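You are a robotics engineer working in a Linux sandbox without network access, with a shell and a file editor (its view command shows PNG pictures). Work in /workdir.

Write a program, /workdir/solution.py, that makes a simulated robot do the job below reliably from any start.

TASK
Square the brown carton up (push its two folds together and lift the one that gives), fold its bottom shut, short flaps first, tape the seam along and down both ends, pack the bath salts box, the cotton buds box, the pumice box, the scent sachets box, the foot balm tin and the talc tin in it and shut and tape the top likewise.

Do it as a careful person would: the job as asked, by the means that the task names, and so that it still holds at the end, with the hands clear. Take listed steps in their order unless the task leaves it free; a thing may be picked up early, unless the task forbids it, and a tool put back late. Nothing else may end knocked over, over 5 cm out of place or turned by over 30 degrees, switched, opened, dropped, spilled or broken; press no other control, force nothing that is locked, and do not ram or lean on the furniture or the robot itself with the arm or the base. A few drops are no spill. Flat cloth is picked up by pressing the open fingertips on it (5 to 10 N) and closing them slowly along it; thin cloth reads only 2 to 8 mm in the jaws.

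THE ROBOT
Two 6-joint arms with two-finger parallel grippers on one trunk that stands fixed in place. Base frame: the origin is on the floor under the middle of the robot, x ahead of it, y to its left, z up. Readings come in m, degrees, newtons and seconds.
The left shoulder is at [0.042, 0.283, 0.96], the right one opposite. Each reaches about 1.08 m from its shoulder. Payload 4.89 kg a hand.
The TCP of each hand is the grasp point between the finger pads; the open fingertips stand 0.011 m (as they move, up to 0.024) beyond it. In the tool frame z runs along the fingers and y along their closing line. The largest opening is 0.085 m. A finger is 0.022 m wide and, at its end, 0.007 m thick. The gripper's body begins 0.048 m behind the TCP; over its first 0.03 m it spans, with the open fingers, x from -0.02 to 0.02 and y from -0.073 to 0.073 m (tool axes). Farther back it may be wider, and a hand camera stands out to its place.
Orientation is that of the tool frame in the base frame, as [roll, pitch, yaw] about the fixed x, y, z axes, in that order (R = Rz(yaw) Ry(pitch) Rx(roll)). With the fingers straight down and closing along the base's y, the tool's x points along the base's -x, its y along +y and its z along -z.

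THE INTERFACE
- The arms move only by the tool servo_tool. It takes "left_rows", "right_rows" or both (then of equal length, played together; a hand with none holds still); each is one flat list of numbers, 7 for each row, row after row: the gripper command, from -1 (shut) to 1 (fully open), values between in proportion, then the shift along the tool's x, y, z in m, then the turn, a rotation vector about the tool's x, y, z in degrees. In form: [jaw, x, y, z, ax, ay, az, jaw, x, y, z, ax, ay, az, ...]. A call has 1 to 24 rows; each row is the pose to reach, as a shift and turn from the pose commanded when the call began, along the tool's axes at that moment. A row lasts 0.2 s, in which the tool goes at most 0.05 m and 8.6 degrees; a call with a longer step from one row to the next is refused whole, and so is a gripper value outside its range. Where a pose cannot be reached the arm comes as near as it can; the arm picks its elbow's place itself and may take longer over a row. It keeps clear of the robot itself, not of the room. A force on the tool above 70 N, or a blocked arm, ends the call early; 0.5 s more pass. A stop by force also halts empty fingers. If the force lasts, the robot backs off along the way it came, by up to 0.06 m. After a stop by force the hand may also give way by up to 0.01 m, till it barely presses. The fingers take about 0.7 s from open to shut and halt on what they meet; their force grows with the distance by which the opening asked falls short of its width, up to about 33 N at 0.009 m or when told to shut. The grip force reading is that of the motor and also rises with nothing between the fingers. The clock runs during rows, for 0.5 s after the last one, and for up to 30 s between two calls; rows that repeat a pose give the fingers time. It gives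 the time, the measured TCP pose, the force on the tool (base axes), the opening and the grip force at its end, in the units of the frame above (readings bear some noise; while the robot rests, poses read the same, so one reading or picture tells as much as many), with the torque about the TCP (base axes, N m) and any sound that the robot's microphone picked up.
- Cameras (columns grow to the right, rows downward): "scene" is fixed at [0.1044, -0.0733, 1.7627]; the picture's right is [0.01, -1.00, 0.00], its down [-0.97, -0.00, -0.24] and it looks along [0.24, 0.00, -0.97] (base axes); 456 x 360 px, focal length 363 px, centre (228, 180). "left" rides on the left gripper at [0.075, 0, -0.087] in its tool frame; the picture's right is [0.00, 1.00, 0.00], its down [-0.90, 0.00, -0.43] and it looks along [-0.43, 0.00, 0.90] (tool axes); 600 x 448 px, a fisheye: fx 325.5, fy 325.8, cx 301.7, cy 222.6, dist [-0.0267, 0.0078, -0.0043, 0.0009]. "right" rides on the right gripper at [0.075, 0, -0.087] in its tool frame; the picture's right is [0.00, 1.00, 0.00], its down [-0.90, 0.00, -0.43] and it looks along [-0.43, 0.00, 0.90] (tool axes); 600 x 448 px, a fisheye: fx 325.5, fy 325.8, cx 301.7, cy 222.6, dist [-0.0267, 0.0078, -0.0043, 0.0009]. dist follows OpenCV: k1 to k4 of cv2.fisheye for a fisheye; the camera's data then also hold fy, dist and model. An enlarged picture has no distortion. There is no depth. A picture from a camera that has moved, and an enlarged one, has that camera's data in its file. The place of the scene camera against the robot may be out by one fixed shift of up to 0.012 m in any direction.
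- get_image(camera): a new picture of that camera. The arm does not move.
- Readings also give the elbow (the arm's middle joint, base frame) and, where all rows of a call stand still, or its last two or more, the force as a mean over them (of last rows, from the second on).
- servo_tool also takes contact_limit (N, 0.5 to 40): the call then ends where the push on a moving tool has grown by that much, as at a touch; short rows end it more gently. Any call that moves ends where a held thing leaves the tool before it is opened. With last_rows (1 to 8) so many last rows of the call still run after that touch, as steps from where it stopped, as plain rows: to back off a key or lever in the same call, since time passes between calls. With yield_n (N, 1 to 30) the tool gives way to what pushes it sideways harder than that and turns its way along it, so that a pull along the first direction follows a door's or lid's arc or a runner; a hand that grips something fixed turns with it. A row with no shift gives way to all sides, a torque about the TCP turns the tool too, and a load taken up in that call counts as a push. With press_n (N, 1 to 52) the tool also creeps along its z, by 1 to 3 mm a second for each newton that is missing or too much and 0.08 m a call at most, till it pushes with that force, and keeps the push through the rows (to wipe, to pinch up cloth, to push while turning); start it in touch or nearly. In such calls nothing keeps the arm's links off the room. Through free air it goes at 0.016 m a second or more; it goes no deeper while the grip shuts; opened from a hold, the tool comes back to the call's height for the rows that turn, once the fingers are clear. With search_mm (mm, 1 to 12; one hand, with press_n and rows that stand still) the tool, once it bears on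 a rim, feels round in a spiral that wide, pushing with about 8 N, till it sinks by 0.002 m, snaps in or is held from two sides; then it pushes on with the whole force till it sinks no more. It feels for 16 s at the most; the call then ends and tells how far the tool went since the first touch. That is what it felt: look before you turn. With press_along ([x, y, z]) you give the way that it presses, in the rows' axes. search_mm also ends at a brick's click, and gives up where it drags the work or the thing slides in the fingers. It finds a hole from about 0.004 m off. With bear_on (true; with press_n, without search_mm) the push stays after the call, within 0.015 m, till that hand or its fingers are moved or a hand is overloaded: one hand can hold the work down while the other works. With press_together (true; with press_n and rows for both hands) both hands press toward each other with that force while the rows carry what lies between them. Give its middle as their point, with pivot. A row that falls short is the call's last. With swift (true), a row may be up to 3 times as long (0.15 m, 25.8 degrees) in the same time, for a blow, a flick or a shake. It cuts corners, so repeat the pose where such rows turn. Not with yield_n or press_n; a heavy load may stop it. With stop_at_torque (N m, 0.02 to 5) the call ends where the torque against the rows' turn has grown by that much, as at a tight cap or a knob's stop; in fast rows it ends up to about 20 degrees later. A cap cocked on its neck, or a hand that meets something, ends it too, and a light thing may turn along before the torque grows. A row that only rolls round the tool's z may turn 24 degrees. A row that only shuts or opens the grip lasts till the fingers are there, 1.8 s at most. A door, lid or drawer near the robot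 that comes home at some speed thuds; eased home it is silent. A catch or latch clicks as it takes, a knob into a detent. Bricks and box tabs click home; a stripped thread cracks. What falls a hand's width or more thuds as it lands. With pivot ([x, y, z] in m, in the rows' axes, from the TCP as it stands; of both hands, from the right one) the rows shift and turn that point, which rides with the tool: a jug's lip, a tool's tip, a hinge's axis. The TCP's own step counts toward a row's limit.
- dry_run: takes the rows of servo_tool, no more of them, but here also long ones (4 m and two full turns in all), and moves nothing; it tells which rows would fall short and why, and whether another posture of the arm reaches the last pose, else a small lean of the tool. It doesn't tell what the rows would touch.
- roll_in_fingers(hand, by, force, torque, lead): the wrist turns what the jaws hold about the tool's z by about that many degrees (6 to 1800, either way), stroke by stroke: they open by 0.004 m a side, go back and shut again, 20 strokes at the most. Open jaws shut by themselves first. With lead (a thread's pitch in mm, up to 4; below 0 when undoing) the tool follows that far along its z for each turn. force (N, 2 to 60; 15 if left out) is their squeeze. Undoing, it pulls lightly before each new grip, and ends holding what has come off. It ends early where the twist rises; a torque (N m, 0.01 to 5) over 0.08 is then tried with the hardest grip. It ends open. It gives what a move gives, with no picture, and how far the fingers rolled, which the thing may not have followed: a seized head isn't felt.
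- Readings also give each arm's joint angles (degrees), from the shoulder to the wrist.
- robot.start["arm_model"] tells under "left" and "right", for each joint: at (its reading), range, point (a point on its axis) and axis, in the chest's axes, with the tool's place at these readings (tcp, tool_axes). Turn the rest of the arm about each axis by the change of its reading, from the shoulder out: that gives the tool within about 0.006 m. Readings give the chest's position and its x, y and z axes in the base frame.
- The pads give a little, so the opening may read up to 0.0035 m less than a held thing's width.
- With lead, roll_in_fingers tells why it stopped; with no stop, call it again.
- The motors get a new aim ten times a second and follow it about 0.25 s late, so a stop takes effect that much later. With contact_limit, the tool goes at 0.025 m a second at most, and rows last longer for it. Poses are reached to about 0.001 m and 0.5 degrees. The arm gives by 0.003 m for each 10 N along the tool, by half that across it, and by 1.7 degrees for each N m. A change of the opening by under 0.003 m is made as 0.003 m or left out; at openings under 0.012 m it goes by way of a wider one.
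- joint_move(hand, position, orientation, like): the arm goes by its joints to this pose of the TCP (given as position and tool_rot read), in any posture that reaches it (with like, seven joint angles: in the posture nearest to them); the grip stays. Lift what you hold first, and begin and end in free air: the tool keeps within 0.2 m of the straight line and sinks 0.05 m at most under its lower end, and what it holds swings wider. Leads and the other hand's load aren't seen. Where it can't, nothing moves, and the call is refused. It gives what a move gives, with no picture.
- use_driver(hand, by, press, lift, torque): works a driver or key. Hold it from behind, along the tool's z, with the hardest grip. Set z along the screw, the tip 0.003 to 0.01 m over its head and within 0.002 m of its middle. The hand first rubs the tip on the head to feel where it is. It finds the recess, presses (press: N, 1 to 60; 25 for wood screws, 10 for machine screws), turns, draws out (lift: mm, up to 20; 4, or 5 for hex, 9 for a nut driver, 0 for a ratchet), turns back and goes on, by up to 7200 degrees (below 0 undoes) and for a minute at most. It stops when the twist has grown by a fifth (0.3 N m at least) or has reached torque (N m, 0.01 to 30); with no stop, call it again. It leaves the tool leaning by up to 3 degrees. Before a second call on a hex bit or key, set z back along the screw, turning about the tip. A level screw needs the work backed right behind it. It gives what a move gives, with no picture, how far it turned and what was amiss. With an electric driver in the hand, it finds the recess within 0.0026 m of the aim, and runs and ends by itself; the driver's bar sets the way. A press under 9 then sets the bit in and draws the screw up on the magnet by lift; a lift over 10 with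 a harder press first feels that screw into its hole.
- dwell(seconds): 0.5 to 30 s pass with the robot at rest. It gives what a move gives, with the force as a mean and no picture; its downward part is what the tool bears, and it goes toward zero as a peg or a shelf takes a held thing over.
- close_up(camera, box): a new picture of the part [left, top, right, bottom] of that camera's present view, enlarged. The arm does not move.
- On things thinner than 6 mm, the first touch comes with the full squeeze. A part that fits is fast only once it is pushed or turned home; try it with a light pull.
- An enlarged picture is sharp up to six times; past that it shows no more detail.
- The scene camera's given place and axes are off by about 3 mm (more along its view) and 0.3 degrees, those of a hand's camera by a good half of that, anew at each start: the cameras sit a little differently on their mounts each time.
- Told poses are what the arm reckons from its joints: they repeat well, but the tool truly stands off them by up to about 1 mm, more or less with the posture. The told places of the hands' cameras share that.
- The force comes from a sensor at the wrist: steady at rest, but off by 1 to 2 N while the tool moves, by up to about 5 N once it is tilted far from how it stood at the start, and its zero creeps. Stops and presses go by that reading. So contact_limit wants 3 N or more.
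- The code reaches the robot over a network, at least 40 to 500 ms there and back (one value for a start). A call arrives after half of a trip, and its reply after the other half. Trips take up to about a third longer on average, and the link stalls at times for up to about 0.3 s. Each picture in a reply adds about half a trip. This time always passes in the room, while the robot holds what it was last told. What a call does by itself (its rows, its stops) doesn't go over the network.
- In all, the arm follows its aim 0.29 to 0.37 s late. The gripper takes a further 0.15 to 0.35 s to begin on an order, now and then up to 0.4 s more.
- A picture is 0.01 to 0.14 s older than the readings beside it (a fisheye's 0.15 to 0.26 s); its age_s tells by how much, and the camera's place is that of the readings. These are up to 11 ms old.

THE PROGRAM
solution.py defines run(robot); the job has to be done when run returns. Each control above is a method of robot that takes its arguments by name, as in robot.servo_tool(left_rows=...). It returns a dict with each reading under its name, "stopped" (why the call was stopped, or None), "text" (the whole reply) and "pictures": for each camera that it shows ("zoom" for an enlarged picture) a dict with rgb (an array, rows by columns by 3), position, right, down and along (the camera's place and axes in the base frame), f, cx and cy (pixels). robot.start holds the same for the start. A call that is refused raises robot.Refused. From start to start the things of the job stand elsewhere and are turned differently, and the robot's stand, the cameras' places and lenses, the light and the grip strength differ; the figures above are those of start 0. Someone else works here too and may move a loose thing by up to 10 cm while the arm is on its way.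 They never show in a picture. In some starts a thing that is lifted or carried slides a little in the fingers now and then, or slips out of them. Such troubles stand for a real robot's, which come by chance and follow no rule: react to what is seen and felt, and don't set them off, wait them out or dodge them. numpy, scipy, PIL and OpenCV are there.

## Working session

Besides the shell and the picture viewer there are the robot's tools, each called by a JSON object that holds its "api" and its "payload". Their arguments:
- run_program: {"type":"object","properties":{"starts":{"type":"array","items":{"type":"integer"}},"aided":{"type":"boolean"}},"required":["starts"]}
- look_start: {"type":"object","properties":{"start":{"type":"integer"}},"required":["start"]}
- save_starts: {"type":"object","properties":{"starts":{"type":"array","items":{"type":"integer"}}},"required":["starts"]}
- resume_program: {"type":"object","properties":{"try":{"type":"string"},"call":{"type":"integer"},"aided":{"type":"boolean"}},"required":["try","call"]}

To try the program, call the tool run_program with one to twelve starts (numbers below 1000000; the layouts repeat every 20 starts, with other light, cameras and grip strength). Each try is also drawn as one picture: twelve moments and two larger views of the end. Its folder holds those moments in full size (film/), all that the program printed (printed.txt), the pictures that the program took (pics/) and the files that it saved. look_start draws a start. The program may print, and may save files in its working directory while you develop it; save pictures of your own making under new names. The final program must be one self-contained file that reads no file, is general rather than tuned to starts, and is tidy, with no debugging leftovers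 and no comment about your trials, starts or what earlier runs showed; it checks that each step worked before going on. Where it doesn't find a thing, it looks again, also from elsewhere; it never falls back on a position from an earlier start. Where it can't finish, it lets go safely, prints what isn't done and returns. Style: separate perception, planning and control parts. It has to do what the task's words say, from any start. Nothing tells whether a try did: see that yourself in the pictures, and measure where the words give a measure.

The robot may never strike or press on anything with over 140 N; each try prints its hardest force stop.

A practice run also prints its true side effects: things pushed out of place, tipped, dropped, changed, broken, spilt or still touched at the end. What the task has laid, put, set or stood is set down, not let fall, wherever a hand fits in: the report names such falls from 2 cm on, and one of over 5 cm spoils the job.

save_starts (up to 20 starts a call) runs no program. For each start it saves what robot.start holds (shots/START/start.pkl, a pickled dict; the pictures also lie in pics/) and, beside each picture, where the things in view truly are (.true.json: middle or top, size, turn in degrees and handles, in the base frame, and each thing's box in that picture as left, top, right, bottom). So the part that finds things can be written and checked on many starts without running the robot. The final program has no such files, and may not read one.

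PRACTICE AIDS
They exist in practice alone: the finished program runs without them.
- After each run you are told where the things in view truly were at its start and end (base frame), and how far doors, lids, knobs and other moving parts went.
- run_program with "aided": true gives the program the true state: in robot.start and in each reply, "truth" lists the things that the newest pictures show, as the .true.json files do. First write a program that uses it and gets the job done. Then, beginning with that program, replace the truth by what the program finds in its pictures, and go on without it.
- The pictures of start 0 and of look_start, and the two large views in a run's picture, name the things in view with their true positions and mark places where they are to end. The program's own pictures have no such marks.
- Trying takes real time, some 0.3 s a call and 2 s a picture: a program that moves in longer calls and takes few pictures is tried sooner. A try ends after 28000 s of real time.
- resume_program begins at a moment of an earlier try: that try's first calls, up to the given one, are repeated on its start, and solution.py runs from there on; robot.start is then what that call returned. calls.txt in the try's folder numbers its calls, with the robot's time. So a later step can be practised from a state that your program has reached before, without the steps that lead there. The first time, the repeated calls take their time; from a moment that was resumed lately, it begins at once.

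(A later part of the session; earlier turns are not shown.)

```bash
cd /workdir && wc -l src/*.py && cat src/s8_job.py
```

```text
    95 src/s1_geom.py
   139 src/s2_things.py
   307 src/s3_see.py
   163 src/s4_arm.py
   354 src/s5_moves.py
   272 src/s6_plan.py
   182 src/s7_rig.py
   637 src/s8_job.py
  2149 total
# ======================================================================================
# Control: looking
# ======================================================================================

CARTON, TRIES = "carton", 3
MOVED = 0.014   # shift from which a thing counts as moved


class Scene:
    """What is known of the things, and the looking that keeps it up to date."""

    def __init__(self, rig):
        self.rig, self.board, self.carton = rig, None, None
        self.doubts = []        # the states in which the carton was before moves whose outcome is not yet seen
        self.frames = {}        # of the rigid things that lie on the board
        self.places = {}        # where they lay at first
        self.camera_error = 0 * Z       # of the scene camera's place

    def boxes(self, *without):
        if self.board is None:
            return [Box(pose((0.8, 0, BOARD_Z)), np.array([0.6, 1.0, 0.28]))]
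        boxes = [box for name, frame in self.frames.items() if name not in without for box in rigid_boxes(name, frame)]
        if self.carton and CARTON not in without:
            boxes += [carton.box() for carton in (self.carton, *self.doubts)]
        return behind(self.board, self.places.values()) + boxes

    def expect(self, carton):
        self.carton, self.doubts = carton, self.doubts + [self.carton]

    def view(self, camera):
        view = self.rig.view(camera, self.board)
        view.origin -= self.camera_error * (camera == "scene")
        return view

    def look(self, targets, distance, used, facing=None):
        """Pictures of a point for each hand, from directions that are not yet in used."""
        goals = dict.fromkeys(HANDS, PARKED)
        for hand, target in targets.items():
            other = HANDS[hand == "left"]
            goals[hand], sight = viewpoint(hand, self.rig.joints(hand), target, facing[hand] if facing else Z, distance, used,
                                           self.boxes(), Arm(other, goals[other][None], MOST_OPEN))
            used.append(sight)
        self.rig.travel(goals, self.boxes(), dict.fromkeys(targets, MOST_OPEN))
        return [self.view(hand) for hand in targets]

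    def survey(self):
        """Find the board and everything on it."""
        self.rig.play([{hand: moved(key, max(0.0, 1.12 - key.tool[2, 3]) * Z) for hand, key in self.rig.aim.items()}])
        self.rig.travel(dict.fromkeys(HANDS, PARKED), self.boxes())
        overview = self.rig.view("scene", None)
        flat = search_flat([overview], pose((0.6, 0.1, BOARD_Z)), (0.45, 0.65)).thing
        self.board = find_board([overview], flat).thing
        overview.balance(self.board)
        self.frames[FLAT] = flat
        views = self.scan([])
        self.board = find_rigid(views, BOARD_FACES, DARK, around(self.board, acrosses=(-0.08, -0.04, 0, 0.04, 0.08))).thing
        for name in RIGID:
            found = search(self.sifted(views, name), self.board, name)
            self.frames[name] = found.thing
            if found.support < SURE:
                self.locate(name)
        self.places = dict(self.frames)
        error = flat[:3, 3] - self.frames[FLAT][:3, 3]
        self.camera_error = error * (np.linalg.norm(error) < 0.025)

    def scan(self, used):
        """Pictures of both halves of the board."""
        ends = {hand: apply(self.board, [0.27 * SIDE[hand] * Y])[0] for hand in HANDS}
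        return self.look(ends, 0.42, used) + self.look(ends, 0.42, used)

    def inspect(self, name, frame, used):
        """Look closely for a rigid thing at a likely place. Gives the pictures, if it is found."""
        target = frame[:3, 3]
        if name == FLAT:
            views = self.look(dict.fromkeys(HANDS, target), 0.42, used)
        else:
            hand = "left" if apply(np.linalg.inv(self.board), [target])[0, 1] > 0 else "right"
            views = self.look({hand: target}, 0.36, used) + self.look({hand: target}, 0.36, used)
        found = self.seek(name, views, True)
        if found.support < SURE:
            return None
        self.frames[name] = giving_fold_ahead(views, found.thing) if name == FLAT else found.thing
        return views

    def locate(self, name):
        """Find a rigid thing where it was last seen, or else anywhere on the board."""
        used = []
        for attempt in range(TRIES):
            likely = self.seek(name, self.scan(used), True).thing if attempt else self.frames[name]
            views = self.inspect(name, likely, used[-2:])
            if views:
                return self.review(views)
        raise Setback(f"the {name} is not to be seen")

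    def sifted(self, views, name):
        """The pictures without the other things, which could hide this one or be taken for it."""
        faces = [apply(frame, block) for other, frame in self.frames.items() if other != name for block in RIGID[other].blocks]
        faces += [self.carton.faces()] if self.carton else []
        return [view.without(np.concatenate(faces)) for view in views] if name != FLAT else views

    def near(self, name, views):
        frame = self.frames[name]
        return find_rigid(self.sifted(views, name), rigid_faces(name, frame), RIGID[name].colour, [frame])

    def seek(self, name, views, fallen=False):
        return max(self.near(name, views), search(self.sifted(views, name), self.board, name, fallen), key=lambda found: found.merit)

    def review(self, views):
        """Have a close look at any thing that seems in some pictures to have been moved."""
        for name in [name for name in self.frames if name != FLAT]:
            near = self.near(name, views)
            found = self.seek(name, views) if near.merit < 0 else near
            if found.support > CERTAIN and found.merit > 0.15 and apart(self.frames[name], found.thing)[0] > MOVED:
                self.inspect(name, found.thing, [])

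    def confirm(self, name, camera):
        """Check that a thing still lies there; a hand that hovers over it refines its place."""
        found = self.near(name, [self.view(camera)])
        if found.support < SURE or apart(self.frames[name], found.thing)[0] > MOVED:
            return False
        if camera in HANDS:
            self.frames[name] = found.thing
        return True

    def locate_carton(self):
        """Find the opened carton, which is as expected or else still as it was before. Gives the pictures."""
        used = []
        for wide in (False, True, True):
            views = self.look(dict.fromkeys(HANDS, self.carton.frame()[:3, 3]), 0.42 + 0.06 * wide, used)
            found = find_carton(views, self.carton, wide)
            found = max([found._replace(merit=found.merit + 0.3)] + [find_carton(views, carton, wide) for carton in self.doubts],
                        key=lambda found: found.merit)
            if found.support > SURE:
                self.carton, self.doubts = found.thing, []
                self.review(views)
                return views
        raise Setback("the carton is not to be seen as it should be")

    def confirm_carton(self):
        """Check, with the hands about to touch it, that the carton still stands there."""
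        found = find_carton([self.view(camera) for camera in ("scene", *HANDS)], self.carton)
        if found.support < SURE / 2 or apart(self.carton.frame(), found.thing.frame())[0] > MOVED:
            raise Setback("the carton has moved")

    def taped(self, views):
        """Whether the tape is seen on the seam and on both ends, in some pictures or in new ones."""
        mouth, used = self.carton.mouth(), []
        ends = {hand: -SIDE[hand] * mouth[:3, 0] for hand in HANDS}
        for _ in range(2):
            views = views + self.look({hand: mouth[:3, 3] + 0.07 * end for hand, end in ends.items()}, 0.34, used, ends)
            if min(tape_seen(views, self.carton)) > 0.8:
                return True
        return False


# ======================================================================================
# Control: the job
# ======================================================================================

CLASP_FORCE, HOLD_FORCE, WALL_FORCE, TOP_FORCE, DRAG_FORCE = 15.0, 24.0, 5.0, 6.5, 7.0
AJAR = 48       # long flaps that were pressed shut and let go
Held = namedtuple("Held", "name hand put_back")


class Job:
    def __init__(self, robot):
        self.rig = Rig(robot)
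        self.scene = Scene(self.rig)
        self.gun_grip = self.gauge = self.held = None
        self.gun_home = None    # where the gun belongs, till it is seen to be back there
        self.fallen = None      # what has slipped out of the fingers, till it is found and set right
        self.packed = []

    def run(self):
        scene = self.scene
        steps = [("find the things", self.survey), ("square the carton up", self.square),
                 ("turn its bottom up", lambda: self.turn(180, self.closing_steps())),
                 ("fold the bottom's short flaps", self.fold_short_flaps), ("fold the bottom's long flaps", self.fold_long_flaps),
                 ("tape the bottom", self.tape), ("put the tape gun back", self.restore_gun),
                 ("turn the carton upright", lambda: self.turn(0, [self.packing_step()] + self.closing_steps())),
                 *[("pack the goods", self.pack_one)] * len(GOODS),
                 ("fold the top's short flaps", self.fold_short_flaps), ("fold the top's long flaps", self.fold_long_flaps),
                 ("tape the top", self.tape), ("put the tape gun back", self.restore_gun)]
        for index, (_, step) in enumerate(steps):
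            trouble = self.attempt(step)
            if trouble:
                print(f"Stopped: {trouble}. Not done: " + "; ".join(dict(steps[index:])) + ".")
                print("Not packed: " + (", ".join(self.waiting()) or "nothing") + ".")
                break
        self.attempt(lambda: self.rig.travel(dict.fromkeys(HANDS, PARKED), scene.boxes()))

    def attempt(self, step):
        """Do a step, getting clear and looking anew after each setback. Gives the last trouble, if it failed."""
        trouble = None
        for _ in range(TRIES + 1):
            try:
                self.empty_hands()
                if trouble and self.scene.carton:
                    self.scene.locate_carton()
                if self.fallen:
                    self.set_right(self.fallen)
                return step()
            except (Setback, self.rig.robot.Refused) as setback:
                trouble = str(setback)
                self.get_clear()
        return trouble

    def get_clear(self):
        """Take the hands off the work: first the one that holds something, while the other may keep the carton down."""
        rig = self.rig
        rig.settle(*HANDS)
        for hand in sorted(HANDS, key=lambda hand: rig.loads[hand] is None) * 3:
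            balls = rig.arm(hand).balls[:, 17:]
            if min(box_gap(balls, self.scene.boxes()), level_room(balls)) < ENOUGH:
                shift = 0.08 * Z if rig.loads[hand] is not None else 0.05 * (Z - rig.tool(hand)[:3, 2])
                with suppress(Setback, rig.robot.Refused):
                    rig.back_off(hand, shift * rig.free_share(hand, shift))

    def empty_hands(self):
        """Put back what a hand holds; if it has slipped out, expect it under the hand."""
        held = self.held
        if held and self.rig.holds(held.hand):
            held.put_back()
        elif held:
            self.fallen = held.name
            self.scene.frames[held.name] = pose((*self.rig.tool(held.hand)[:2, 3], BOARD_Z)) @ RIGID[held.name].rests[0]
            self.let_go(MOST_OPEN)

    def set_right(self, name):
        """Find a thing and, if it has fallen over, bring it to lie as it should."""
        self.fallen = name
        for _ in range(TRIES + 1):
            self.scene.locate(name)
            frame = self.scene.frames[name]
            if upright(frame):
                self.fallen = None
                return
            if name == GUN and self.fit_gun_grip() > 0:
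                self.take_gun()
                self.empty_hands()
            else:
                self.topple(name, frame)
        raise Setback(f"the {name} does not lie down as it should")

    def topple(self, name, frame):
        _, beside, push, leave = self.approach(self.pick_option(pose(), toppling_options(name, frame), without=[name]), pose())
        if self.rig.play(beside, step=0.01, touch=6) or self.rig.play(push, step=0.005, touch=12):
            raise Setback(f"something is in the way at the {name}")
        self.rig.play(leave)

    # ---- Common moves

    def pick_option(self, frame, options, own=None, without=()):
        option, room = choose(frame, options, self.scene.boxes(CARTON, *without), own)
        if room <= 0:
            raise Setback("the arms have no room")
        return option

    def approach(self, option, frame):
        """Travel to an option's first row, with an idle hand out of the way. Gives its phases in the base frame."""
        openings = {hand: key.opening for hand, key in option.phases[0][0].items()}
        self.rig.travel({**dict.fromkeys(HANDS, PARKED), **first_joints(option, frame)}, self.scene.boxes(), openings, self.scene.board)
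        return [within(frame, phase) for phase in option.phases]

    def come_beside(self, rows):
        if self.rig.play(rows, step=0.005, rest=2, touch=8):
            raise Setback("something is in the way beside the carton")
        self.scene.confirm_carton()

    def forces(self):
        return {hand: self.rig.force(hand) for hand in HANDS}

    def squeeze(self, free):
        """How hard the hands push toward each other, given what they read in free air."""
        inward = unit(self.rig.tool("right")[:3, 3] - self.rig.tool("left")[:3, 3])
        return np.mean([SIDE[hand] * (free[hand] - self.rig.force(hand)) @ inward for hand in HANDS])

    def take_up(self, name, hand, load, put_back):
        del self.scene.frames[name]
        self.held = Held(name, hand, put_back)
        self.rig.loads[hand], self.rig.on_edge = load, name == GUN

    def let_go(self, opening):
        hand, self.held = self.held.hand, None
        self.rig.loads[hand], self.rig.on_edge = None, False
        self.rig.grip(hand, opening)

    def put_down(self, opening, rise):
        """Lower what is held till it is felt to stand, let go and rise."""
        rig, hand = self.rig, self.held.hand
        rig.play([{hand: moved(rig.aim[hand], -2 * HOVER * Z)}], step=0.002, touch=3.5)
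        self.let_go(opening)
        rig.play([{hand: moved(rig.aim[hand], rise * Z)}], step=0.02)

    # ---- What the coming steps need

    def deepest_fold(self):
        """How far the short flaps can be bent in, so that they spring back no more than need be."""
< truncated lines 309-331 >
...acks room where it stands."""
        carton, scene = self.scene.carton, self.scene
        room = step_room([carton], steps[0])[0]
        if room < ENOUGH:
            _, place, styles = plan_carry(carton, carton, steps, scene.board, scene.boxes(CARTON), max(0.0, room + 0.003))
            if place:
                self.carry(place, styles)

    # ---- The steps

    def survey(self):
        self.scene.survey()
        self.fit_gun_grip()

    def square(self):
        rig, scene = self.rig, self.scene
        if scene.carton:
            return
        for _ in range(TRIES):
            scene.locate(FLAT)
            flat = scene.frames[FLAT]
            gives_left = (np.linalg.inv(scene.board) @ flat)[1, 0] > 0
            option = squaring_option(HANDS if gives_left else HANDS[::-1])
            shift = plan_drag(flat, option, scene.board, scene.boxes(FLAT))
            if np.abs(shift).max() < 0.005 or choose(flat, [option], scene.boxes(FLAT))[1] >= ENOUGH:
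                break
            self.drag(shift)
        else:
            scene.locate(FLAT)
            flat = scene.frames[FLAT]
        _, beside, push, lift, lower, leave = self.approach(self.pick_option(flat, [option], without=[FLAT]), flat)
        if rig.play(beside, step=0.005, rest=2, touch=6) or not scene.confirm(FLAT, "scene"):
            raise Setback("the flat carton has moved")
        free = self.forces()
        rig.play(push, step=0.005, rest=2)
        if self.squeeze(free) < 3:
            raise Setback("the folds are not between the hands")
        rig.play(lift + lower)
        middle = apply(flat, [0.047 * X])[0]
        scene.carton = Carton(*middle[:2], yaw_of(flat) + 180 * gives_left, 22, -90 if gives_left else 90, (0, 0), (0, 0))
        del scene.frames[FLAT]
        rig.play(leave, step=0.012)
        try:
            scene.locate_carton()
        except Setback:
            scene.carton, scene.frames[FLAT] = None, flat
            raise

    def drag(self, shift):
        rig, flat = self.rig, self.scene.frames[FLAT]
        option = self.pick_option(flat, drag_options(shift), without=[FLAT])
        self.approach(option, flat)
        hand, = option.bends
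        free, touch = rig.force(hand), within(flat, option.phases[1])[0]
        rig.play([raised(touch, 0.008)], step=0.015)
        if not rig.play([raised(touch, -0.008)], step=0.002, touch=4):
            raise Setback("the flat carton is not felt")
        rig.bear(hand, DRAG_FORCE + free[2])
        rig.play([{hand: moved(rig.aim[hand], flat[:3, :3] @ shift)}], step=0.006, rest=1)
        self.scene.frames[FLAT] = flat @ pose(shift)
        rig.back_off(hand, 0.04 * Z)

    def turn(self, roll, steps):
        """Roll the carton about its seam, a quarter at a time, toward a place that suits the coming steps."""
        scene = self.scene
        for _ in range(4):
            carton = scene.carton
            missing = (roll - carton.roll) % 360
            if not missing:
                return
            senses, plans = {90: (90,), 180: (90, -90), 270: (-90,)}[missing], []
            for sense in senses:
                end = carton._replace(roll=carton.roll + sense)
                coming = [self.turning_step(end, sense)] if missing == 180 else steps
                plans.append(plan_carry(carton, end, coming, scene.board, scene.boxes(CARTON)))
            _, place, styles = max(plans, key=lambda plan: plan[0])
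            if place:
                self.carry(place, styles)
            else:
                self.make_way([self.turning_step(carton, senses[0])])
        raise Setback("there is no room to turn the carton, or it does not stay turned")

    def carry(self, end, styles):
        rig, scene, start = self.rig, self.scene, self.scene.carton
        count = int(max(abs(end.roll - start.roll) / 5, *np.divide(apart(start.frame(), end.frame()), (0.012, 4)))) + 1
        self.come_beside(self.approach(carry_option(start, end, styles), pose())[1])
        free, squeeze = self.forces(), 0.002
        for _ in range(7):
            _, _, hold, carry, lower, let_go, leave = carry_option(start, end, styles, squeeze, count).phases
            rig.play(hold, step=0.005, rest=2)
            missing = CLASP_FORCE - self.squeeze(free)
            if abs(missing) < 3:
                break
            squeeze += 0.0002 * missing
        else:
            raise Setback("the carton is not between the hands")
        scene.expect(end)
        rig.play(carry)
        rig.play(lower, step=0.002)
        rig.play(let_go, step=0.006)
        rig.play(leave)
        scene.locate_carton()

    def fold_short_flaps(self):
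        rig, scene = self.rig, self.scene
        self.make_way(self.closing_steps())
        carton, deepest = scene.carton, self.deepest_fold()
        option = short_flaps_option(-carton.skew if carton.roll % 360 else carton.skew, deepest)
        _, beside, fold, leave = self.approach(self.pick_option(carton.mouth(), [option]), carton.mouth())
        self.come_beside(beside)
        if rig.play(fold, touch=30):
            raise Setback("the short flaps jam")
        scene.expect(carton.folded(deepest * SPRING_BACK, 0)._replace(skew=0))
        rig.play(leave)
        scene.locate_carton()
        if not scene.carton.upper()[0]:
            raise Setback("the short flaps stand up again")

    def fold_long_flaps(self):
        rig, scene = self.rig, self.scene
        self.make_way(self.closing_steps()[1:])
        carton = scene.carton
        option = self.pick_option(carton.mouth(), LONG_FLAPS_OPTIONS, solid(MOUTH))
        _, keep, pinch, fold, cross, push, let_go, press, _ = self.approach(option, carton.mouth())
        scene.confirm_carton()
        if rig.play(keep, step=0.012, touch=35):
            raise Setback("the short flaps do not go down")
        rig.play(pinch, rest=4)
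        jammed = rig.play(fold, step=0.01, touch=30) or rig.play(cross, step=0.02, rest=2)
        keeper, = press[0]
        free = rig.force(keeper)
        if jammed or rig.play(push, step=0.01, touch=30) or rig.play(let_go, step=0.02) or rig.play(press, step=0.01, touch=35):
            raise Setback("the long flaps jam")
        rig.bear(keeper, HOLD_FORCE + free[2])
        scene.expect(carton.folded(85, AJAR))
        rig.back_off(keeper, 0.08 * Z)
        scene.locate_carton()
        if not scene.carton.upper()[1]:
            raise Setback("the long flaps stand up again")

    def tape(self):
        scene = self.scene
        if scene.carton.upper()[1] < 90:
            self.find_gun()
            self.make_way(self.closing_steps()[2:])
            frame = scene.carton.mouth() @ STROKE
            _, holders, braces = taping_parts(self.gun_grip)
            holder, brace = (self.pick_option(frame, options, solid(MOUTH), [GUN]) for options in (holders, braces))
            self.take_gun()
            self.lay_strip(frame, holder, brace)
            self.empty_hands()
        views = scene.locate_carton()
        if scene.carton.upper()[1] < 90 or not scene.taped(views):
            scene.carton = scene.carton.folded(85, AJAR)
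            raise Setback("the tape does not cover the seam and both ends")

    def fit_gun_grip(self):
        self.gun_grip, room = plan_gun_grip(self.scene.frames[GUN], self.scene.boxes(FLAT, GUN))
        return room

    def find_gun(self):
        self.set_right(GUN)
        self.fit_gun_grip()

    def take_gun(self):
        rig, scene = self.rig, self.scene
        option = self.pick_option(scene.frames[GUN], gun_options(self.gun_grip, scene.frames[GUN]), without=[GUN])
        self.approach(option, scene.frames[GUN])
        if not scene.confirm(GUN, "left"):
            raise Setback("the gun has moved")
        place = scene.frames[GUN]
        _, at, tip, lifted = (within(place, phase) for phase in option.phases)
        rig.play([{"left": moved(at[0]["left"], 0.03 * place[:3, 2])}], step=0.02)
        if rig.play(at, step=0.005, touch=8):
            raise Setback("something is in the way at the gun's handle")
        rig.grip("left", 0.0)
        view = View(rig.picture("left"))
        self.gauge = Gauge(view, rig.tool("left") @ self.gun_grip)
        if abs(rig.opening("left") - HANDLE_WIDTH) > 0.003 or self.gauge.slide(view)[0, 3] > MOVED:
            rig.grip("left", 0.055)
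            raise Setback("the handle is not well in the fingers")
        self.gun_home = place if self.gun_home is None else self.gun_home
        self.take_up(GUN, "left", option.load, lambda: self.put_gun_down(filter(upright, (self.gun_home, place))))
        rig.play(tip)
        rig.play(lifted, step=0.015)

    def gun_as_held(self):
        """The gun's frame in the hand, with any slide since it was taken."""
        return self.gun_grip @ self.gauge.slide(View(self.rig.picture("left")))

    def put_gun_down(self, places):
        """Lay the gun at the first of some places that the arm has room for."""
        rig, scene = self.rig, self.scene
        ways = [(place, *choose(place, gun_options(grip, place), scene.boxes()))
                for grip, place in product((self.gun_as_held(), self.gun_grip), places)]
        place, option, _ = max(ways, key=lambda way: min(way[2], 0.001))
        _, _, tip, lifted = option.phases
        tip = within(place, [raised(row, 0.003) for row in tip[::-1]])
        self.approach(option._replace(phases=[lifted]), place)
        rig.play(tip[:1], step=0.015)
        rig.play(tip)
        self.put_down(0.055, 0.07)
        scene.frames[GUN] = place

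    def restore_gun(self):
        """See that the gun lies where it was taken from."""
        for _ in range(TRIES):
            self.find_gun()
            if np.less(apart(self.gun_home, self.scene.frames[GUN]), (0.03, 18)).all():
                self.gun_home = None
                return
            self.take_gun()
            self.empty_hands()
        raise Setback("the gun does not come to lie in its place")

    def hold_down(self, frame, key):
        """Bring the right hand down on the flaps and leave it pressing."""
        free = self.rig.force("right")
        if self.rig.play(within(frame, [{"right": key}]), step=0.012, touch=35):
            raise Setback("the flaps do not go down")
        self.rig.bear("right", HOLD_FORCE + free[2])

    def lay_strip(self, frame, holder, brace):
        """One strip, from low on the first end wall over the seam and down the other end wall."""
        rig, scene = self.rig, self.scene
        self.approach(holder, frame)
        roller = Roller(rig, frame, self.gun_as_held())
        if np.greater(apart(self.gun_grip, roller.in_hand), (0.02, 9)).any():
            raise Setback("the gun has slid too far in the fingers")
        scene.confirm_carton()
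        self.hold_down(frame, holder.style)
        roller.land(FIRST_WALL[0], WALL_FORCE * X)
        roller.press(FIRST_WALL, WALL_FORCE * X)
        roller.go(FIRST_CORNER)
        roller.land(EARLY_SEAM[0], -TOP_FORCE * Z)
        roller.press(EARLY_SEAM, -TOP_FORCE * Z)
        rig.back_off("right", 0.06 * Z)
        ready, shut = moved(brace.style, 0.05 * Z), scene.carton.folded(90, 90)
        rig.travel({"right": inverse("right", frame @ ready.tool, brace.bends["right"])},
                   scene.boxes(CARTON) + [shut.box()], {"right": ready.opening})
        self.hold_down(frame, brace.style)
        roller.press(LATE_SEAM, -TOP_FORCE * Z)
        roller.go(SECOND_CORNER[:1], rest=2)
        roller.in_hand = roller.in_hand @ pose(X * difference(roller.in_hand, self.gun_as_held())[0])
        roller.offset = roller.offset * X
        roller.go(SECOND_CORNER)
        roller.land(SECOND_WALL[0], -WALL_FORCE * X)
        roller.press(SECOND_WALL, -WALL_FORCE * X)
        roller.go(TEARING, touch=None)
        scene.expect(shut)
        rig.back_off("right", 0.05 * Z)

    def packing_plan(self, name):
        scene = self.scene
        return plan_packing(name, scene.frames[name], scene.carton, self.packed, scene.boxes(CARTON, name))

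    def pack_one(self):
        """Pack the next good that the fingers have room to take."""
        rig, scene = self.rig, self.scene
        self.make_way([self.packing_step()])
        name = max(self.waiting(), key=lambda name: (min(self.packing_plan(name)[2], 0.004), abs(slot(name, self.packed).side)))
        place, between = self.take_good(name), not slot(name, self.packed).side
        hand, = place.bends
        ready, low, over, _ = (moved(row[hand], opening=rig.aim[hand].opening) for [row] in self.approach(place, scene.carton.frame()))
        scene.confirm_carton()
        for shift in np.outer((0, 0.006, -0.006), scene.carton.frame()[:3, 0]):
            rig.play([{hand: moved(ready, shift + (rig.aim[hand].tool - ready.tool)[2, 3] * Z)}], step=0.005)
            rig.play([{hand: moved(low, shift)}], step=0.005, touch=5)
            short = (rig.aim[hand].tool - low.tool)[2, 3]
            if short < 0.005:
                break
            rig.back_off(hand, HOVER * Z)
        else:
            raise Setback(f"the {name} does not go down into the carton")
        rig.play([{hand: moved(over, shift * between + 3 * short * Z)}], step=0.003, touch=5)
        if not rig.holds(hand):
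            raise Setback(f"the {name} has slipped out of the fingers")
        self.put_down(GOODS[name].size[1] + 0.008, (ready.tool - low.tool)[2, 3])
        self.packed.append(name)

    def take_good(self, name):
        """Pick a good up; gives the option for placing it."""
        rig, scene, (_, width, height) = self.rig, self.scene, GOODS[name].size
        for _ in range(TRIES):
            pick, place, room = self.packing_plan(name)
            if room <= 0:
                raise Setback(f"there is no room to take the {name}")
            hand, = pick.bends
            self.approach(pick, scene.frames[name])
            if scene.confirm(name, hand):
                break
            self.set_right(name)
        else:
            raise Setback(f"the {name} does not stay in its place")
        home = scene.frames[name]
        ready, [at], _ = (within(home, phase) for phase in pick.phases)
        rig.play(ready + [raised(at, height)], step=0.02)
        if rig.play([at], step=0.005, touch=6):
            raise Setback(f"something is in the way at the {name}")
        rig.grip(hand, width - 0.004)
        if not rig.holds(hand):
            rig.grip(hand, at[hand].opening)
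            raise Setback(f"the {name} is not in the fingers")

        def put_back():
            self.approach(pick, home)
            rig.play([{hand: moved(at[hand], HOVER * Z, rig.aim[hand].opening)}], step=0.005, touch=5)
            self.put_down(at[hand].opening, 0.07)
            scene.frames[name] = home

        self.take_up(name, hand, carried(np.linalg.inv(pick.style.tool), good_balls(name)), put_back)
        rig.play([{hand: moved(rig.aim[hand], 0.07 * Z)}], step=0.015)
        return place


def run(robot):
    Job(robot).run()
```

```bash
cd /workdir && cat src/s2_things.py && cat src/s6_plan.py
```

```text
# ======================================================================================
# The things
# ======================================================================================

Box = namedtuple("Box", "frame half")
Colour = namedtuple("Colour", "hue depth glossy strict", defaults=(True, 1.5))    # depth: the saturation that counts in full
BROWN, RED, DARK = Colour(36, 0.19, False, 1.0), Colour(0, 0.3, False, 2.0), Colour(None, 0, False)

# The packing board. Its frame has x away from the robot.
TABLE_Z, BOARD_Z = 0.740, 0.748
BOARD_HALF = np.array([0.17, 0.43])

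# The carton, measured between its creases. Flat, its frame has the fold that gives at +x.
HALF_LENGTH, HALF_WIDTH, HALF_HEIGHT = 0.11, 0.075, 0.051
FLAP, CARD = 0.076, 0.003
SHORT_DROP = 0.004      # the short flaps hinge this much nearer to the middle than the long ones
SPRING_BACK = 0.57      # a crease keeps this share of its greatest bend
FLAT_HALF = np.array([HALF_LENGTH + HALF_WIDTH, HALF_HEIGHT + FLAP])

# The tape gun lies on its side. Its frame has x from the handle to the head and z up.
GUN_LEVEL = 0.029       # of that frame over the board
GUN_GRIP = np.array([-0.042, -0.0165, 0.0])
GUN_ROLL = np.array([0.036, 0.011, 0.0])
GUN_RIM = np.array([0.036, 0.0645, -0.025])     # the roll's lower edge, on the side away from the roller
GUN_ROLLER, ROLLER_RADIUS = np.array([0.1412, -0.0497, 0.0]), 0.012
HANDLE, HANDLE_HALF = np.array([-0.0895, GUN_GRIP[1], 0.0]), np.array([0.063, 0.0105, 0.013])
HANDLE_WIDTH = 0.022    # as the jaws read it

# The goods, in the order of packing. Their frames lie in the middle of their bases, with x along
# their lengths. A hand fits into the carton only along its centre line, so they go there in three stacks.
Good = namedtuple("Good", "size round colour stack")
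GOODS = {
    "bath salts box": Good(np.array([0.078, 0.050, 0.036]), False, Colour(277, 0.11), 0),
    "cotton buds box": Good(np.array([0.072, 0.046, 0.032]), False, Colour(176, 0.14), 1),
    "pumice box": Good(np.array([0.070, 0.044, 0.028]), False, Colour(33, 0.22), 0),
    "scent sachets box": Good(np.array([0.064, 0.048, 0.030]), False, Colour(352, 0.09), 1),
    "foot balm tin": Good(np.array([0.050, 0.050, 0.030]), True, Colour(118, 0.15), 2),
    "talc tin": Good(np.array([0.044, 0.044, 0.038]), True, Colour(213, 0.15), 2),
}
LID = 0.009     # of a tin, only this much is coloured


class Carton(namedtuple("Carton", "x y yaw skew roll top bottom")):
    """The opened carton: its place, how far it is out of square, and how it is rolled about the seam.

    roll is 0 when upright; top and bottom tell how far the short and the long flaps are folded in.
    """

    def height(self):
        """Height of its middle over the board."""
        if self.roll % 180:
            return CARD + HALF_WIDTH * cos(self.skew)
        under = self.top if self.roll % 360 else self.bottom
        return HALF_HEIGHT + max(CARD, FLAP * cos(under[1]) - 0.001)

    def frame(self):
        """An upright frame at its middle, with x along the seam toward the right hand's end."""
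        return placed(self.x, self.y, BOARD_Z + self.height(), self.yaw)

    def mouth(self):
        """The same frame, raised to the creases of the upper long flaps."""
        return self.frame() @ pose(HALF_HEIGHT * Z)

    def upper(self):
        return self.bottom if self.roll % 360 else self.top

    def folded(self, short, long):
        return self._replace(**{"bottom" if self.roll % 360 else "top": (short, long)})

    def faces(self):
        across = turned(Z, self.skew)[:3, 1]
        ends, sides = (HALF_LENGTH + 0.002) * X, (HALF_WIDTH + 0.002) * across
        faces = []
        for kind, middle, half, out in ((0, ends, sides, np.cross(across, Z)), (1, sides, ends, Y)):
            height = HALF_HEIGHT + 0.002 - (0 if kind else SHORT_DROP)
            for side in (1, -1):
                bottom, top = ([side * middle + up * height, side * middle + up * (height + FLAP * cos(flaps[kind]))
                                - side * out * FLAP * sin(flaps[kind])] for up, flaps in ((-Z, self.bottom), (Z, self.top)))
                faces += [(a - half, a + half, b + half, b - half) for a, b in (bottom, top, (bottom[0], top[0]))]
        return apply(self.frame() @ turned(X, self.roll), faces)

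    def box(self):
        return bounds(self.frame(), self.faces())


def bounds(frame, faces):
    """The least box along the axes of a frame that holds some faces."""
    points = apply(np.linalg.inv(frame), faces.reshape(-1, 3))
    return Box(frame @ pose((points.max(0) + points.min(0)) / 2), np.ptp(points, axis=0) / 2)


def prism(middle, half, height, sides=4):
    """The faces of an upright block, or with more sides of a drum, that stands on middle."""
    angles = (np.arange(sides) + 0.5) * 360 / sides
    ring = np.column_stack([cos(angles) * half[0], sin(angles) * half[1], 0 * angles]) / cos(180 / sides)
    following, up = np.roll(ring, 1, 0), height * Z
    return middle + np.concatenate([np.stack([ring, following, following + up, ring + up], 1),
                                    np.stack([ring, following, 0 * ring, 0 * ring], 1) + up])


# The rigid things: the faces by which each is seen, their colour, blocks that hold all of it, and the
# poses over the board in which it can come to rest, the proper one first.
Rigid = namedtuple("Rigid", "faces colour blocks rests")
FLAT, GUN = "flat carton", "tape gun"
BOARD_FACES = prism(0 * Z, BOARD_HALF, 0.0)
FLAT_FACES = prism(0 * Z, FLAT_HALF, 3 * CARD)
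HANDLE_FACES = prism(HANDLE - HANDLE_HALF[2] * Z, HANDLE_HALF, 2 * HANDLE_HALF[2])
GUN_RED_FACES = np.concatenate([HANDLE_FACES, prism(GUN_ROLL + 0.026 * Z, (0.037, 0.037), 0.0, 14)])
GUN_BLOCKS = [prism(np.array([x, y, -GUN_LEVEL]), half, 2 * GUN_LEVEL) for x, y, *half in
              ((-0.088, -0.0165, 0.066, 0.013), (0.033, 0.011, 0.057, 0.054), (0.122, -0.026, 0.032, 0.037))]
GUN_RESTS = [pose(height * Z) @ turned(Y, pitch) @ turned(X, roll)      # on its side; on the roll, handle up or down
             for height, pitch, roll in ((GUN_LEVEL, 0, 0), (0.087, 48.6, -90), (0.0495, -20.5, -90))]


def rigid_good(good):
    def faces(depth):
        return prism((good.size[2] - depth) * Z, good.size / 2, depth, 14 if good.round else 4)

    rests = [pose(), pose(good.size[1] / 2 * Z) @ turned(X, 90), pose(good.size[0] / 2 * Z) @ turned(Y, 90)]
    return Rigid(faces(LID if good.round else good.size[2]), good.colour, [faces(good.size[2])], rests[:3 - good.round])


RIGID = {FLAT: Rigid(FLAT_FACES, BROWN, [FLAT_FACES], [pose()]), GUN: Rigid(GUN_RED_FACES, RED, GUN_BLOCKS, GUN_RESTS),
         **{name: rigid_good(good) for name, good in GOODS.items()}}


def upright(frame):
    return frame[2, 2] > 0.9


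def rigid_faces(name, frame):
    """Of a gun that stands on edge, only the handle shows from all sides."""
    return HANDLE_FACES if name == GUN and not upright(frame) else RIGID[name].faces


def rigid_boxes(name, frame):
    return [bounds(frame, apply(frame, block)) for block in RIGID[name].blocks]


# ======================================================================================
# Planning: choosing among options, places and routes
# ======================================================================================

PLENTY, ENOUGH = 0.025, 0.008      # clearances


class Setback(Exception):
    """Something did not go as planned."""


class OutOfReach(Setback):
    """An arm could not take a pose."""


def samples(option):
    """The keys of each hand at up to three rows of each phase."""
    state, rows = {}, []
    for phase in option.phases:
        chosen = np.linspace(-1, len(phase) - 1, 4)[1:].round().clip(0)
        for index, row in enumerate(phase):
            state = {**state, **row}
            rows += [state] * (index in chosen)
    return {hand: [row[hand] for row in rows] for hand in option.bends}


def clearance(frames, options, boxes, own=None):
    """The least clearance of options (columns) that are carried out in some frames (rows).

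    own is the box of the thing worked on, in those frames; the arms must keep off it, the hands not.
    """
    keys, load = [samples(option) for option in options], options[0].load
    room, joints, openings = np.full(len(frames) * len(options), PLENTY), {}, {}
    for hand in options[0].bends:
        tools = np.asarray(frames)[:, None, None] @ np.array([[key.tool for key in each[hand]] for each in keys])
        angles = inverse(hand, tools, np.array([[option.bends[hand]] for option in options])).reshape(len(room), -1, 6)
        leap = np.nan_to_num(np.abs(np.diff(angles, axis=1))).max((1, 2), initial=0)
        swing = np.nan_to_num(np.abs(angles[..., 4])).min(-1)
        room = np.minimum.reduce([room, joint_room(angles).min(-1), 0.002 * (swing - LEAST_SWING), 0.002 * (140 - leap)])
        joints[hand] = angles
        openings[hand] = np.tile([[key.opening for key in each[hand]] for each in keys], (len(frames), 1))
    frames = np.repeat(frames, len(options), 0)
    for row in range(angles.shape[1]):
        alive = np.flatnonzero(room > 0)
        for part in (alive[first:first + 500] for first in range(0, len(alive), 500)):
            arms = [Arm(hand, joints[hand][part, row], openings[hand][part, row], load if hand == "left" else None) for hand in joints]
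            gaps = [arms[0].gap(arms[1])] if len(arms) > 1 else []
            for arm in arms:
                gaps += [arm.own_room(), level_room(arm.body), box_gap(arm.balls[:, 17:], boxes)]
                gaps += [box_gap(arm.links[:, 17:], [Box(frames[part] @ own.frame, own.half)])] if own else []
            room[part] = np.minimum.reduce([room[part]] + gaps)
    return room.reshape(-1, len(options))


def choose(frame, options, boxes, own=None):
    """The first option with ample clearance, or else that with the most, and its clearance."""
    room = np.concatenate([clearance([frame], list(alike), boxes, own)[0] for _, alike in groupby(options, lambda o: set(o.bends))])
    best = np.argmax(np.minimum(room, 2 * ENOUGH))
    return options[best], room[best]


# A step is a list of parts, each a list of options, in a frame that lies at offset from the carton's middle.
Step = namedtuple("Step", "offset parts boxes")
MOUTH = pose(HALF_HEIGHT * Z)


def solid(offset):
    """The carton with its flaps up, in the frame of a step."""
    return Box(np.linalg.inv(offset), np.array([HALF_LENGTH, HALF_WIDTH, HALF_HEIGHT + 0.03]))


def step_room(cartons, step):
    if not cartons:
        return np.zeros(0)
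    frames = np.array([carton.frame() @ step.offset for carton in cartons])
    room = np.minimum(box_gap(np.array([surface(carton.faces()) for carton in cartons]), step.boxes), PLENTY)
    for options in step.parts:
        alive = np.flatnonzero(room > 0)
        if len(alive):
            room[alive] = np.minimum(room[alive], clearance(frames[alive], options, step.boxes, solid(step.offset)).max(-1))
    return room


def spots(carton, board, boxes):
    """The carton at those places on the board where it stands clear of other things."""
    found = []
    for frame in around(board, np.arange(-0.09, 0.061, 0.03), np.arange(-0.12, 0.161, 0.04), range(-140, -59, 10)):
        spot = carton._replace(x=frame[0, 3], y=frame[1, 3], yaw=yaw_of(frame))
        balls = surface(spot.faces())
        foot = apply(np.linalg.inv(board), balls[balls[:, 2] < BOARD_Z + 0.01, :3])
        if (np.abs(foot[:, :2]) < BOARD_HALF).all() and box_gap(balls, boxes) > 0.015:
            found.append(spot)
    return found


def merit_of(room):
    return np.maximum(room, 0) + np.clip(room, 0, ENOUGH) + ENOUGH * (room > 0)


def plan_carry(start, end, steps, board, boxes, least=-np.inf):
    """Where and how to carry the carton, so that it lies as end does and the coming steps have room.

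    The first step must get more clearance than least. Gives the plan's worth, the place and each hand's clasp.
    """
    roll, styles = end.roll - start.roll, {}
    for hand in HANDS:
        options = [clasp_option({hand: style}) for style in clasp_styles(start, roll, hand)]
        styles[hand] = [option.style for option, room in zip(options, clearance([start.frame()], options, boxes)[0]) if room > 0]
    places = spots(end, board, boxes) if all(styles.values()) else []
    arrival = step_room(places, Step(pose(), [[clasp_option(style, roll) for style in each] for each in styles.values()], boxes))
    score = np.array([-np.dot(apart(start.frame(), place.frame()), (0.004, 0.00002)) for place in places])
    score, room = np.where(arrival > 0, score, -np.inf), np.where(arrival > 0, PLENTY, -PLENTY)
    for index, step in enumerate(steps):
        alive = np.flatnonzero(room > 0)
        room[alive] = np.minimum(room[alive], step_room([places[i] for i in alive], step))
        score += 0.7 ** index * merit_of(room) - np.where((room <= least) & (index == 0), np.inf, 0)
    best, walls = (-np.inf, None, None), carried(np.linalg.inv(start.frame()), surface(start.faces()))
    hopes = score + 4 * np.minimum(arrival - 1.5 * ENOUGH, 0)
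    for index in np.argsort(-hopes)[:40]:
        way = np.array([carrying(start, places[index], share) for share in (0.25, 0.5, 0.75)])
        if hopes[index] > best[0] and box_gap(carried(way, walls), boxes).min() > 0.004:
            chosen, room = plan_clasp(start, places[index], styles, boxes)
            worth = score[index] + 4 * min(room - 1.5 * ENOUGH, 0)
            if room > 0 and worth > best[0]:
                best = worth, places[index], chosen
    return best


def plan_clasp(start, end, styles, boxes):
    chosen = {}
    for hand in HANDS:
        chosen.update(choose(pose(), [carry_option(start, end, style) for style in styles[hand]], boxes)[0].style)
    return chosen, clearance([pose()], [carry_option(start, end, chosen)], boxes)[0, 0]


def plan_drag(flat, option, board, boxes):
    """The shift, in the flat carton's frame, that gives the hands room to square it."""
    shifts = grid((0.09, 0.06), 0.01).reshape(-1, 3)
    frames, balls = flat @ pose(shifts, np.tile(np.eye(3), (len(shifts), 1, 1))), surface(FLAT_FACES)
    over = (np.abs(apply(np.linalg.inv(board) @ frames, balls[:, :3])[..., :2]) - BOARD_HALF).max((1, 2))
    room = np.minimum(clearance(frames, [option], boxes)[:, 0], box_gap(carried(frames, balls), boxes))
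    worth = np.minimum(room, ENOUGH + 0.004) - 0.02 * np.linalg.norm(shifts, axis=-1) - 0.2 * np.maximum(over, 0)
    return shifts[np.argmax(worth)]


def plan_gun_grip(gun, boxes):
    """The gun's frame in a hand that takes it as upright as the arm's reach allows, and the clearance."""
    grips = [gun_in_hand(lean) for lean in (0, 8, 14, 17, 20)]
    rooms = [min(choose(gun, gun_options(grip, gun), boxes)[1], ENOUGH) for grip in grips]
    return grips[np.argmax(rooms)], max(rooms)


def plan_packing(name, good, carton, packed, boxes):
    """The options for picking a good and for placing it, with one grip, and their clearance."""
    ways, plans = list(product(range(0, 360, 20 if GOODS[name].round else 180), (0.02, 0.014, 0.009))), []
    for hand in HANDS:
        places = place_options(name, hand, packed)
        for place, place_room in zip(places, clearance([carton.frame()], places, boxes, solid(pose()))[0]):
            picks = [pick_option(hand, place.style, *way) for way in ways]
            for pick, (_, spare), room in zip(picks, ways, clearance([good], picks, boxes + [carton.box()])[0]):
                effort = span(first_joints(pick, good)[hand], first_joints(place, carton.frame())[hand]) + 3 * pick.style.tool[2, 2]
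                room = min(room, place_room, spare / 2)
                plans.append((room - 0.001 * np.nan_to_num(effort), pick, place, room))
    return max(plans, key=lambda plan: plan[0])[1:]


def first_joints(option, frame):
    return {hand: inverse(hand, frame @ key.tool, option.bends[hand]) for hand, key in option.phases[0][0].items()}


# ---- Viewpoints

CAMERA_IN_HAND = np.array([0.075, 0, -0.087])
CLEAR_SIGHT = turned(Y, -11)       # along its z the hand's camera looks past the fingers
SWEEP = np.array([0.012, 0.012, 0.010, 0.006, 0.005, 0.003])      # how far a degree of each joint moves the arm


def span(first, second):
    return np.linalg.norm((first - second) * SWEEP, axis=-1)


def viewpoint(hand, joints, target, facing, distance, used, boxes, other):
    """Joint angles near the given ones from which a hand sees a face at target, and not along used directions."""
    views = [(-back, turned(Z, heading)[:3, :3] @ side)
             for heading, lean in product(range(0, 360, 30), (15, 30, 45))
             for back in [leaning(X * cos(heading) + Y * sin(heading), lean)[0]] for side in (X, Y, -X, -Y)]
    sight, side = np.moveaxis(views, 1, 0)
    side = unit(side - sight * (side * sight).sum(-1, keepdims=True))
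    tools = pose(target - distance * sight, np.stack([side, np.cross(sight, side), sight], -1)) @ CLEAR_SIGHT.T @ pose(-CAMERA_IN_HAND)
    angles, sight = np.concatenate([inverse(hand, tools, bend) for bend in (1, -1)]), np.tile(sight, (2, 1))
    arm = Arm(hand, angles, MOST_OPEN)
    room = np.minimum.reduce([arm.own_room(), box_gap(arm.balls, boxes), arm.gap(other)])
    likeness = np.max(sight @ np.reshape(list(used) + [0 * Z], (-1, 3)).T, -1)
    cost = np.nan_to_num(span(angles, joints)) + 100 * np.maximum(PLENTY - room, 0)
    cost += 10 * np.maximum(likeness - cos(50), 0) + 10 * np.maximum(sight @ facing + cos(55), 0)
    cost[np.nan_to_num(np.abs(angles[:, 4])) < 2 * LEAST_SWING] = np.inf
    return angles[np.argmin(cost)], sight[np.argmin(cost)]


# ---- Routes

class Router:
    """Finds a free way between two postures of both arms, each given as 2 x 6 joint angles.

    With on_edge, the left hand stays near level, as the gun in it must. With a board, loads stay over it.
    """

    def __init__(self, start, goal, openings, loads, on_edge, boxes, board=None):
        self.ends, self.boxes, self.board = np.array([start, goal]), boxes, board
        self.openings, self.loads, self.on_edge = openings, loads, on_edge
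        if not np.isfinite(self.ends).all():
            raise Setback("a pose is out of the arms' reach")
        self.at_ends, self.wanted = self.gaps(self.ends), PLENTY

    def gaps(self, postures):
        arms = [Arm(hand, postures[:, i], self.openings[hand], self.loads[hand]) for i, hand in enumerate(HANDS)]
        gaps = [gap for arm in arms for gap in (arm.own_room(), box_gap(arm.balls, self.boxes), level_room(arm.balls))]
        if self.on_edge:
            gaps[0] = np.minimum(gaps[0], PLENTY + 0.3 * (cos(GUN_TIP - 3) - np.abs(arms[0].tools[:, 2, 2])))
        for i, load in enumerate(self.loads[hand] for hand in HANDS):
            if load is not None and self.board is not None:
                middle = apply(np.linalg.inv(self.board) @ arms[i].tools, load[:, :3]).mean(1)
                gaps[3 * i + 2] = np.minimum(gaps[3 * i + 2], 0.3 * (BOARD_HALF + 0.015 - np.abs(middle[:, :2])).min(-1))
        return np.column_stack(gaps + [arms[0].gap(arms[1])])

    def free(self, postures):
        """Near the ends, hardly more clearance is asked for than there is at the ends themselves."""
        away = span(postures[:, None], self.ends)
        away = np.concatenate([np.repeat(away, 3, -1), away.max(-1, keepdims=True)], -1)
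        return (self.gaps(postures) > np.minimum(self.wanted, (self.at_ends - 0.003 + 5 * self.wanted * away).min(1))).all(-1)

    @staticmethod
    def line(first, second, step=0.02):
        return np.linspace(first, second, int(span(first, second).max() / step) + 2)[1:]

    def advance(self, first, second):
        """The farthest free posture on the line toward second, and whether that is second itself."""
        line = self.line(first, second)
        count = np.argmin(np.append(self.free(line), False))
        return (second, True) if count == len(line) else (line[count - 2] if count > 1 else first, False)

    def route(self):
        """Grow a tree of ways from either end till they meet; then cut the corners."""
        random, trees = np.random.default_rng(0), [[[end]] for end in self.ends]
        spread = np.array([1, 1, 1, 2, 2, 2]) * (span(*self.ends) > 0)[:, None]
        target = self.ends[0]
        for attempt in range(1500):
            self.wanted, chains = np.interp(attempt, (100, 600), (PLENTY, ENOUGH)), []
            for tree in trees if attempt % 2 == 0 else trees[::-1]:
                chain = min(tree, key=lambda known: span(known[-1], target).sum())
                target, met = self.advance(chain[-1], target)
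                chains.append(chain + [target])
                tree.append(chains[-1])
            if met:
                first, second = chains[::1 - 2 * (attempt % 2)]
                return self.shortened(first + second[::-1], random)
            target = self.ends[0] + random.random() * (self.ends[1] - self.ends[0])
            target = np.clip(target + random.normal(size=(2, 6)) * spread * random.uniform(3, 35), JOINT_LOW, JOINT_HIGH)
        if self.board is None:
            raise Setback("there is no free way for the arms")
        return Router(*self.ends, self.openings, self.loads, self.on_edge, self.boxes).route()

    def shortened(self, corners, random):
        path = np.concatenate([corners[:1]] + [self.line(*pair) for pair in zip(corners, corners[1:])])
        for _ in range(40 * (len(corners) > 5)):
            first, last = np.sort(random.integers(-len(path) // 4, len(path) * 5 // 4, 2).clip(0, len(path) - 1))
            line = self.line(path[first], path[last])
            if len(line) < last - first and self.free(line).all():
                path = np.concatenate([path[:first + 1], line, path[last + 1:]])
        return path
```

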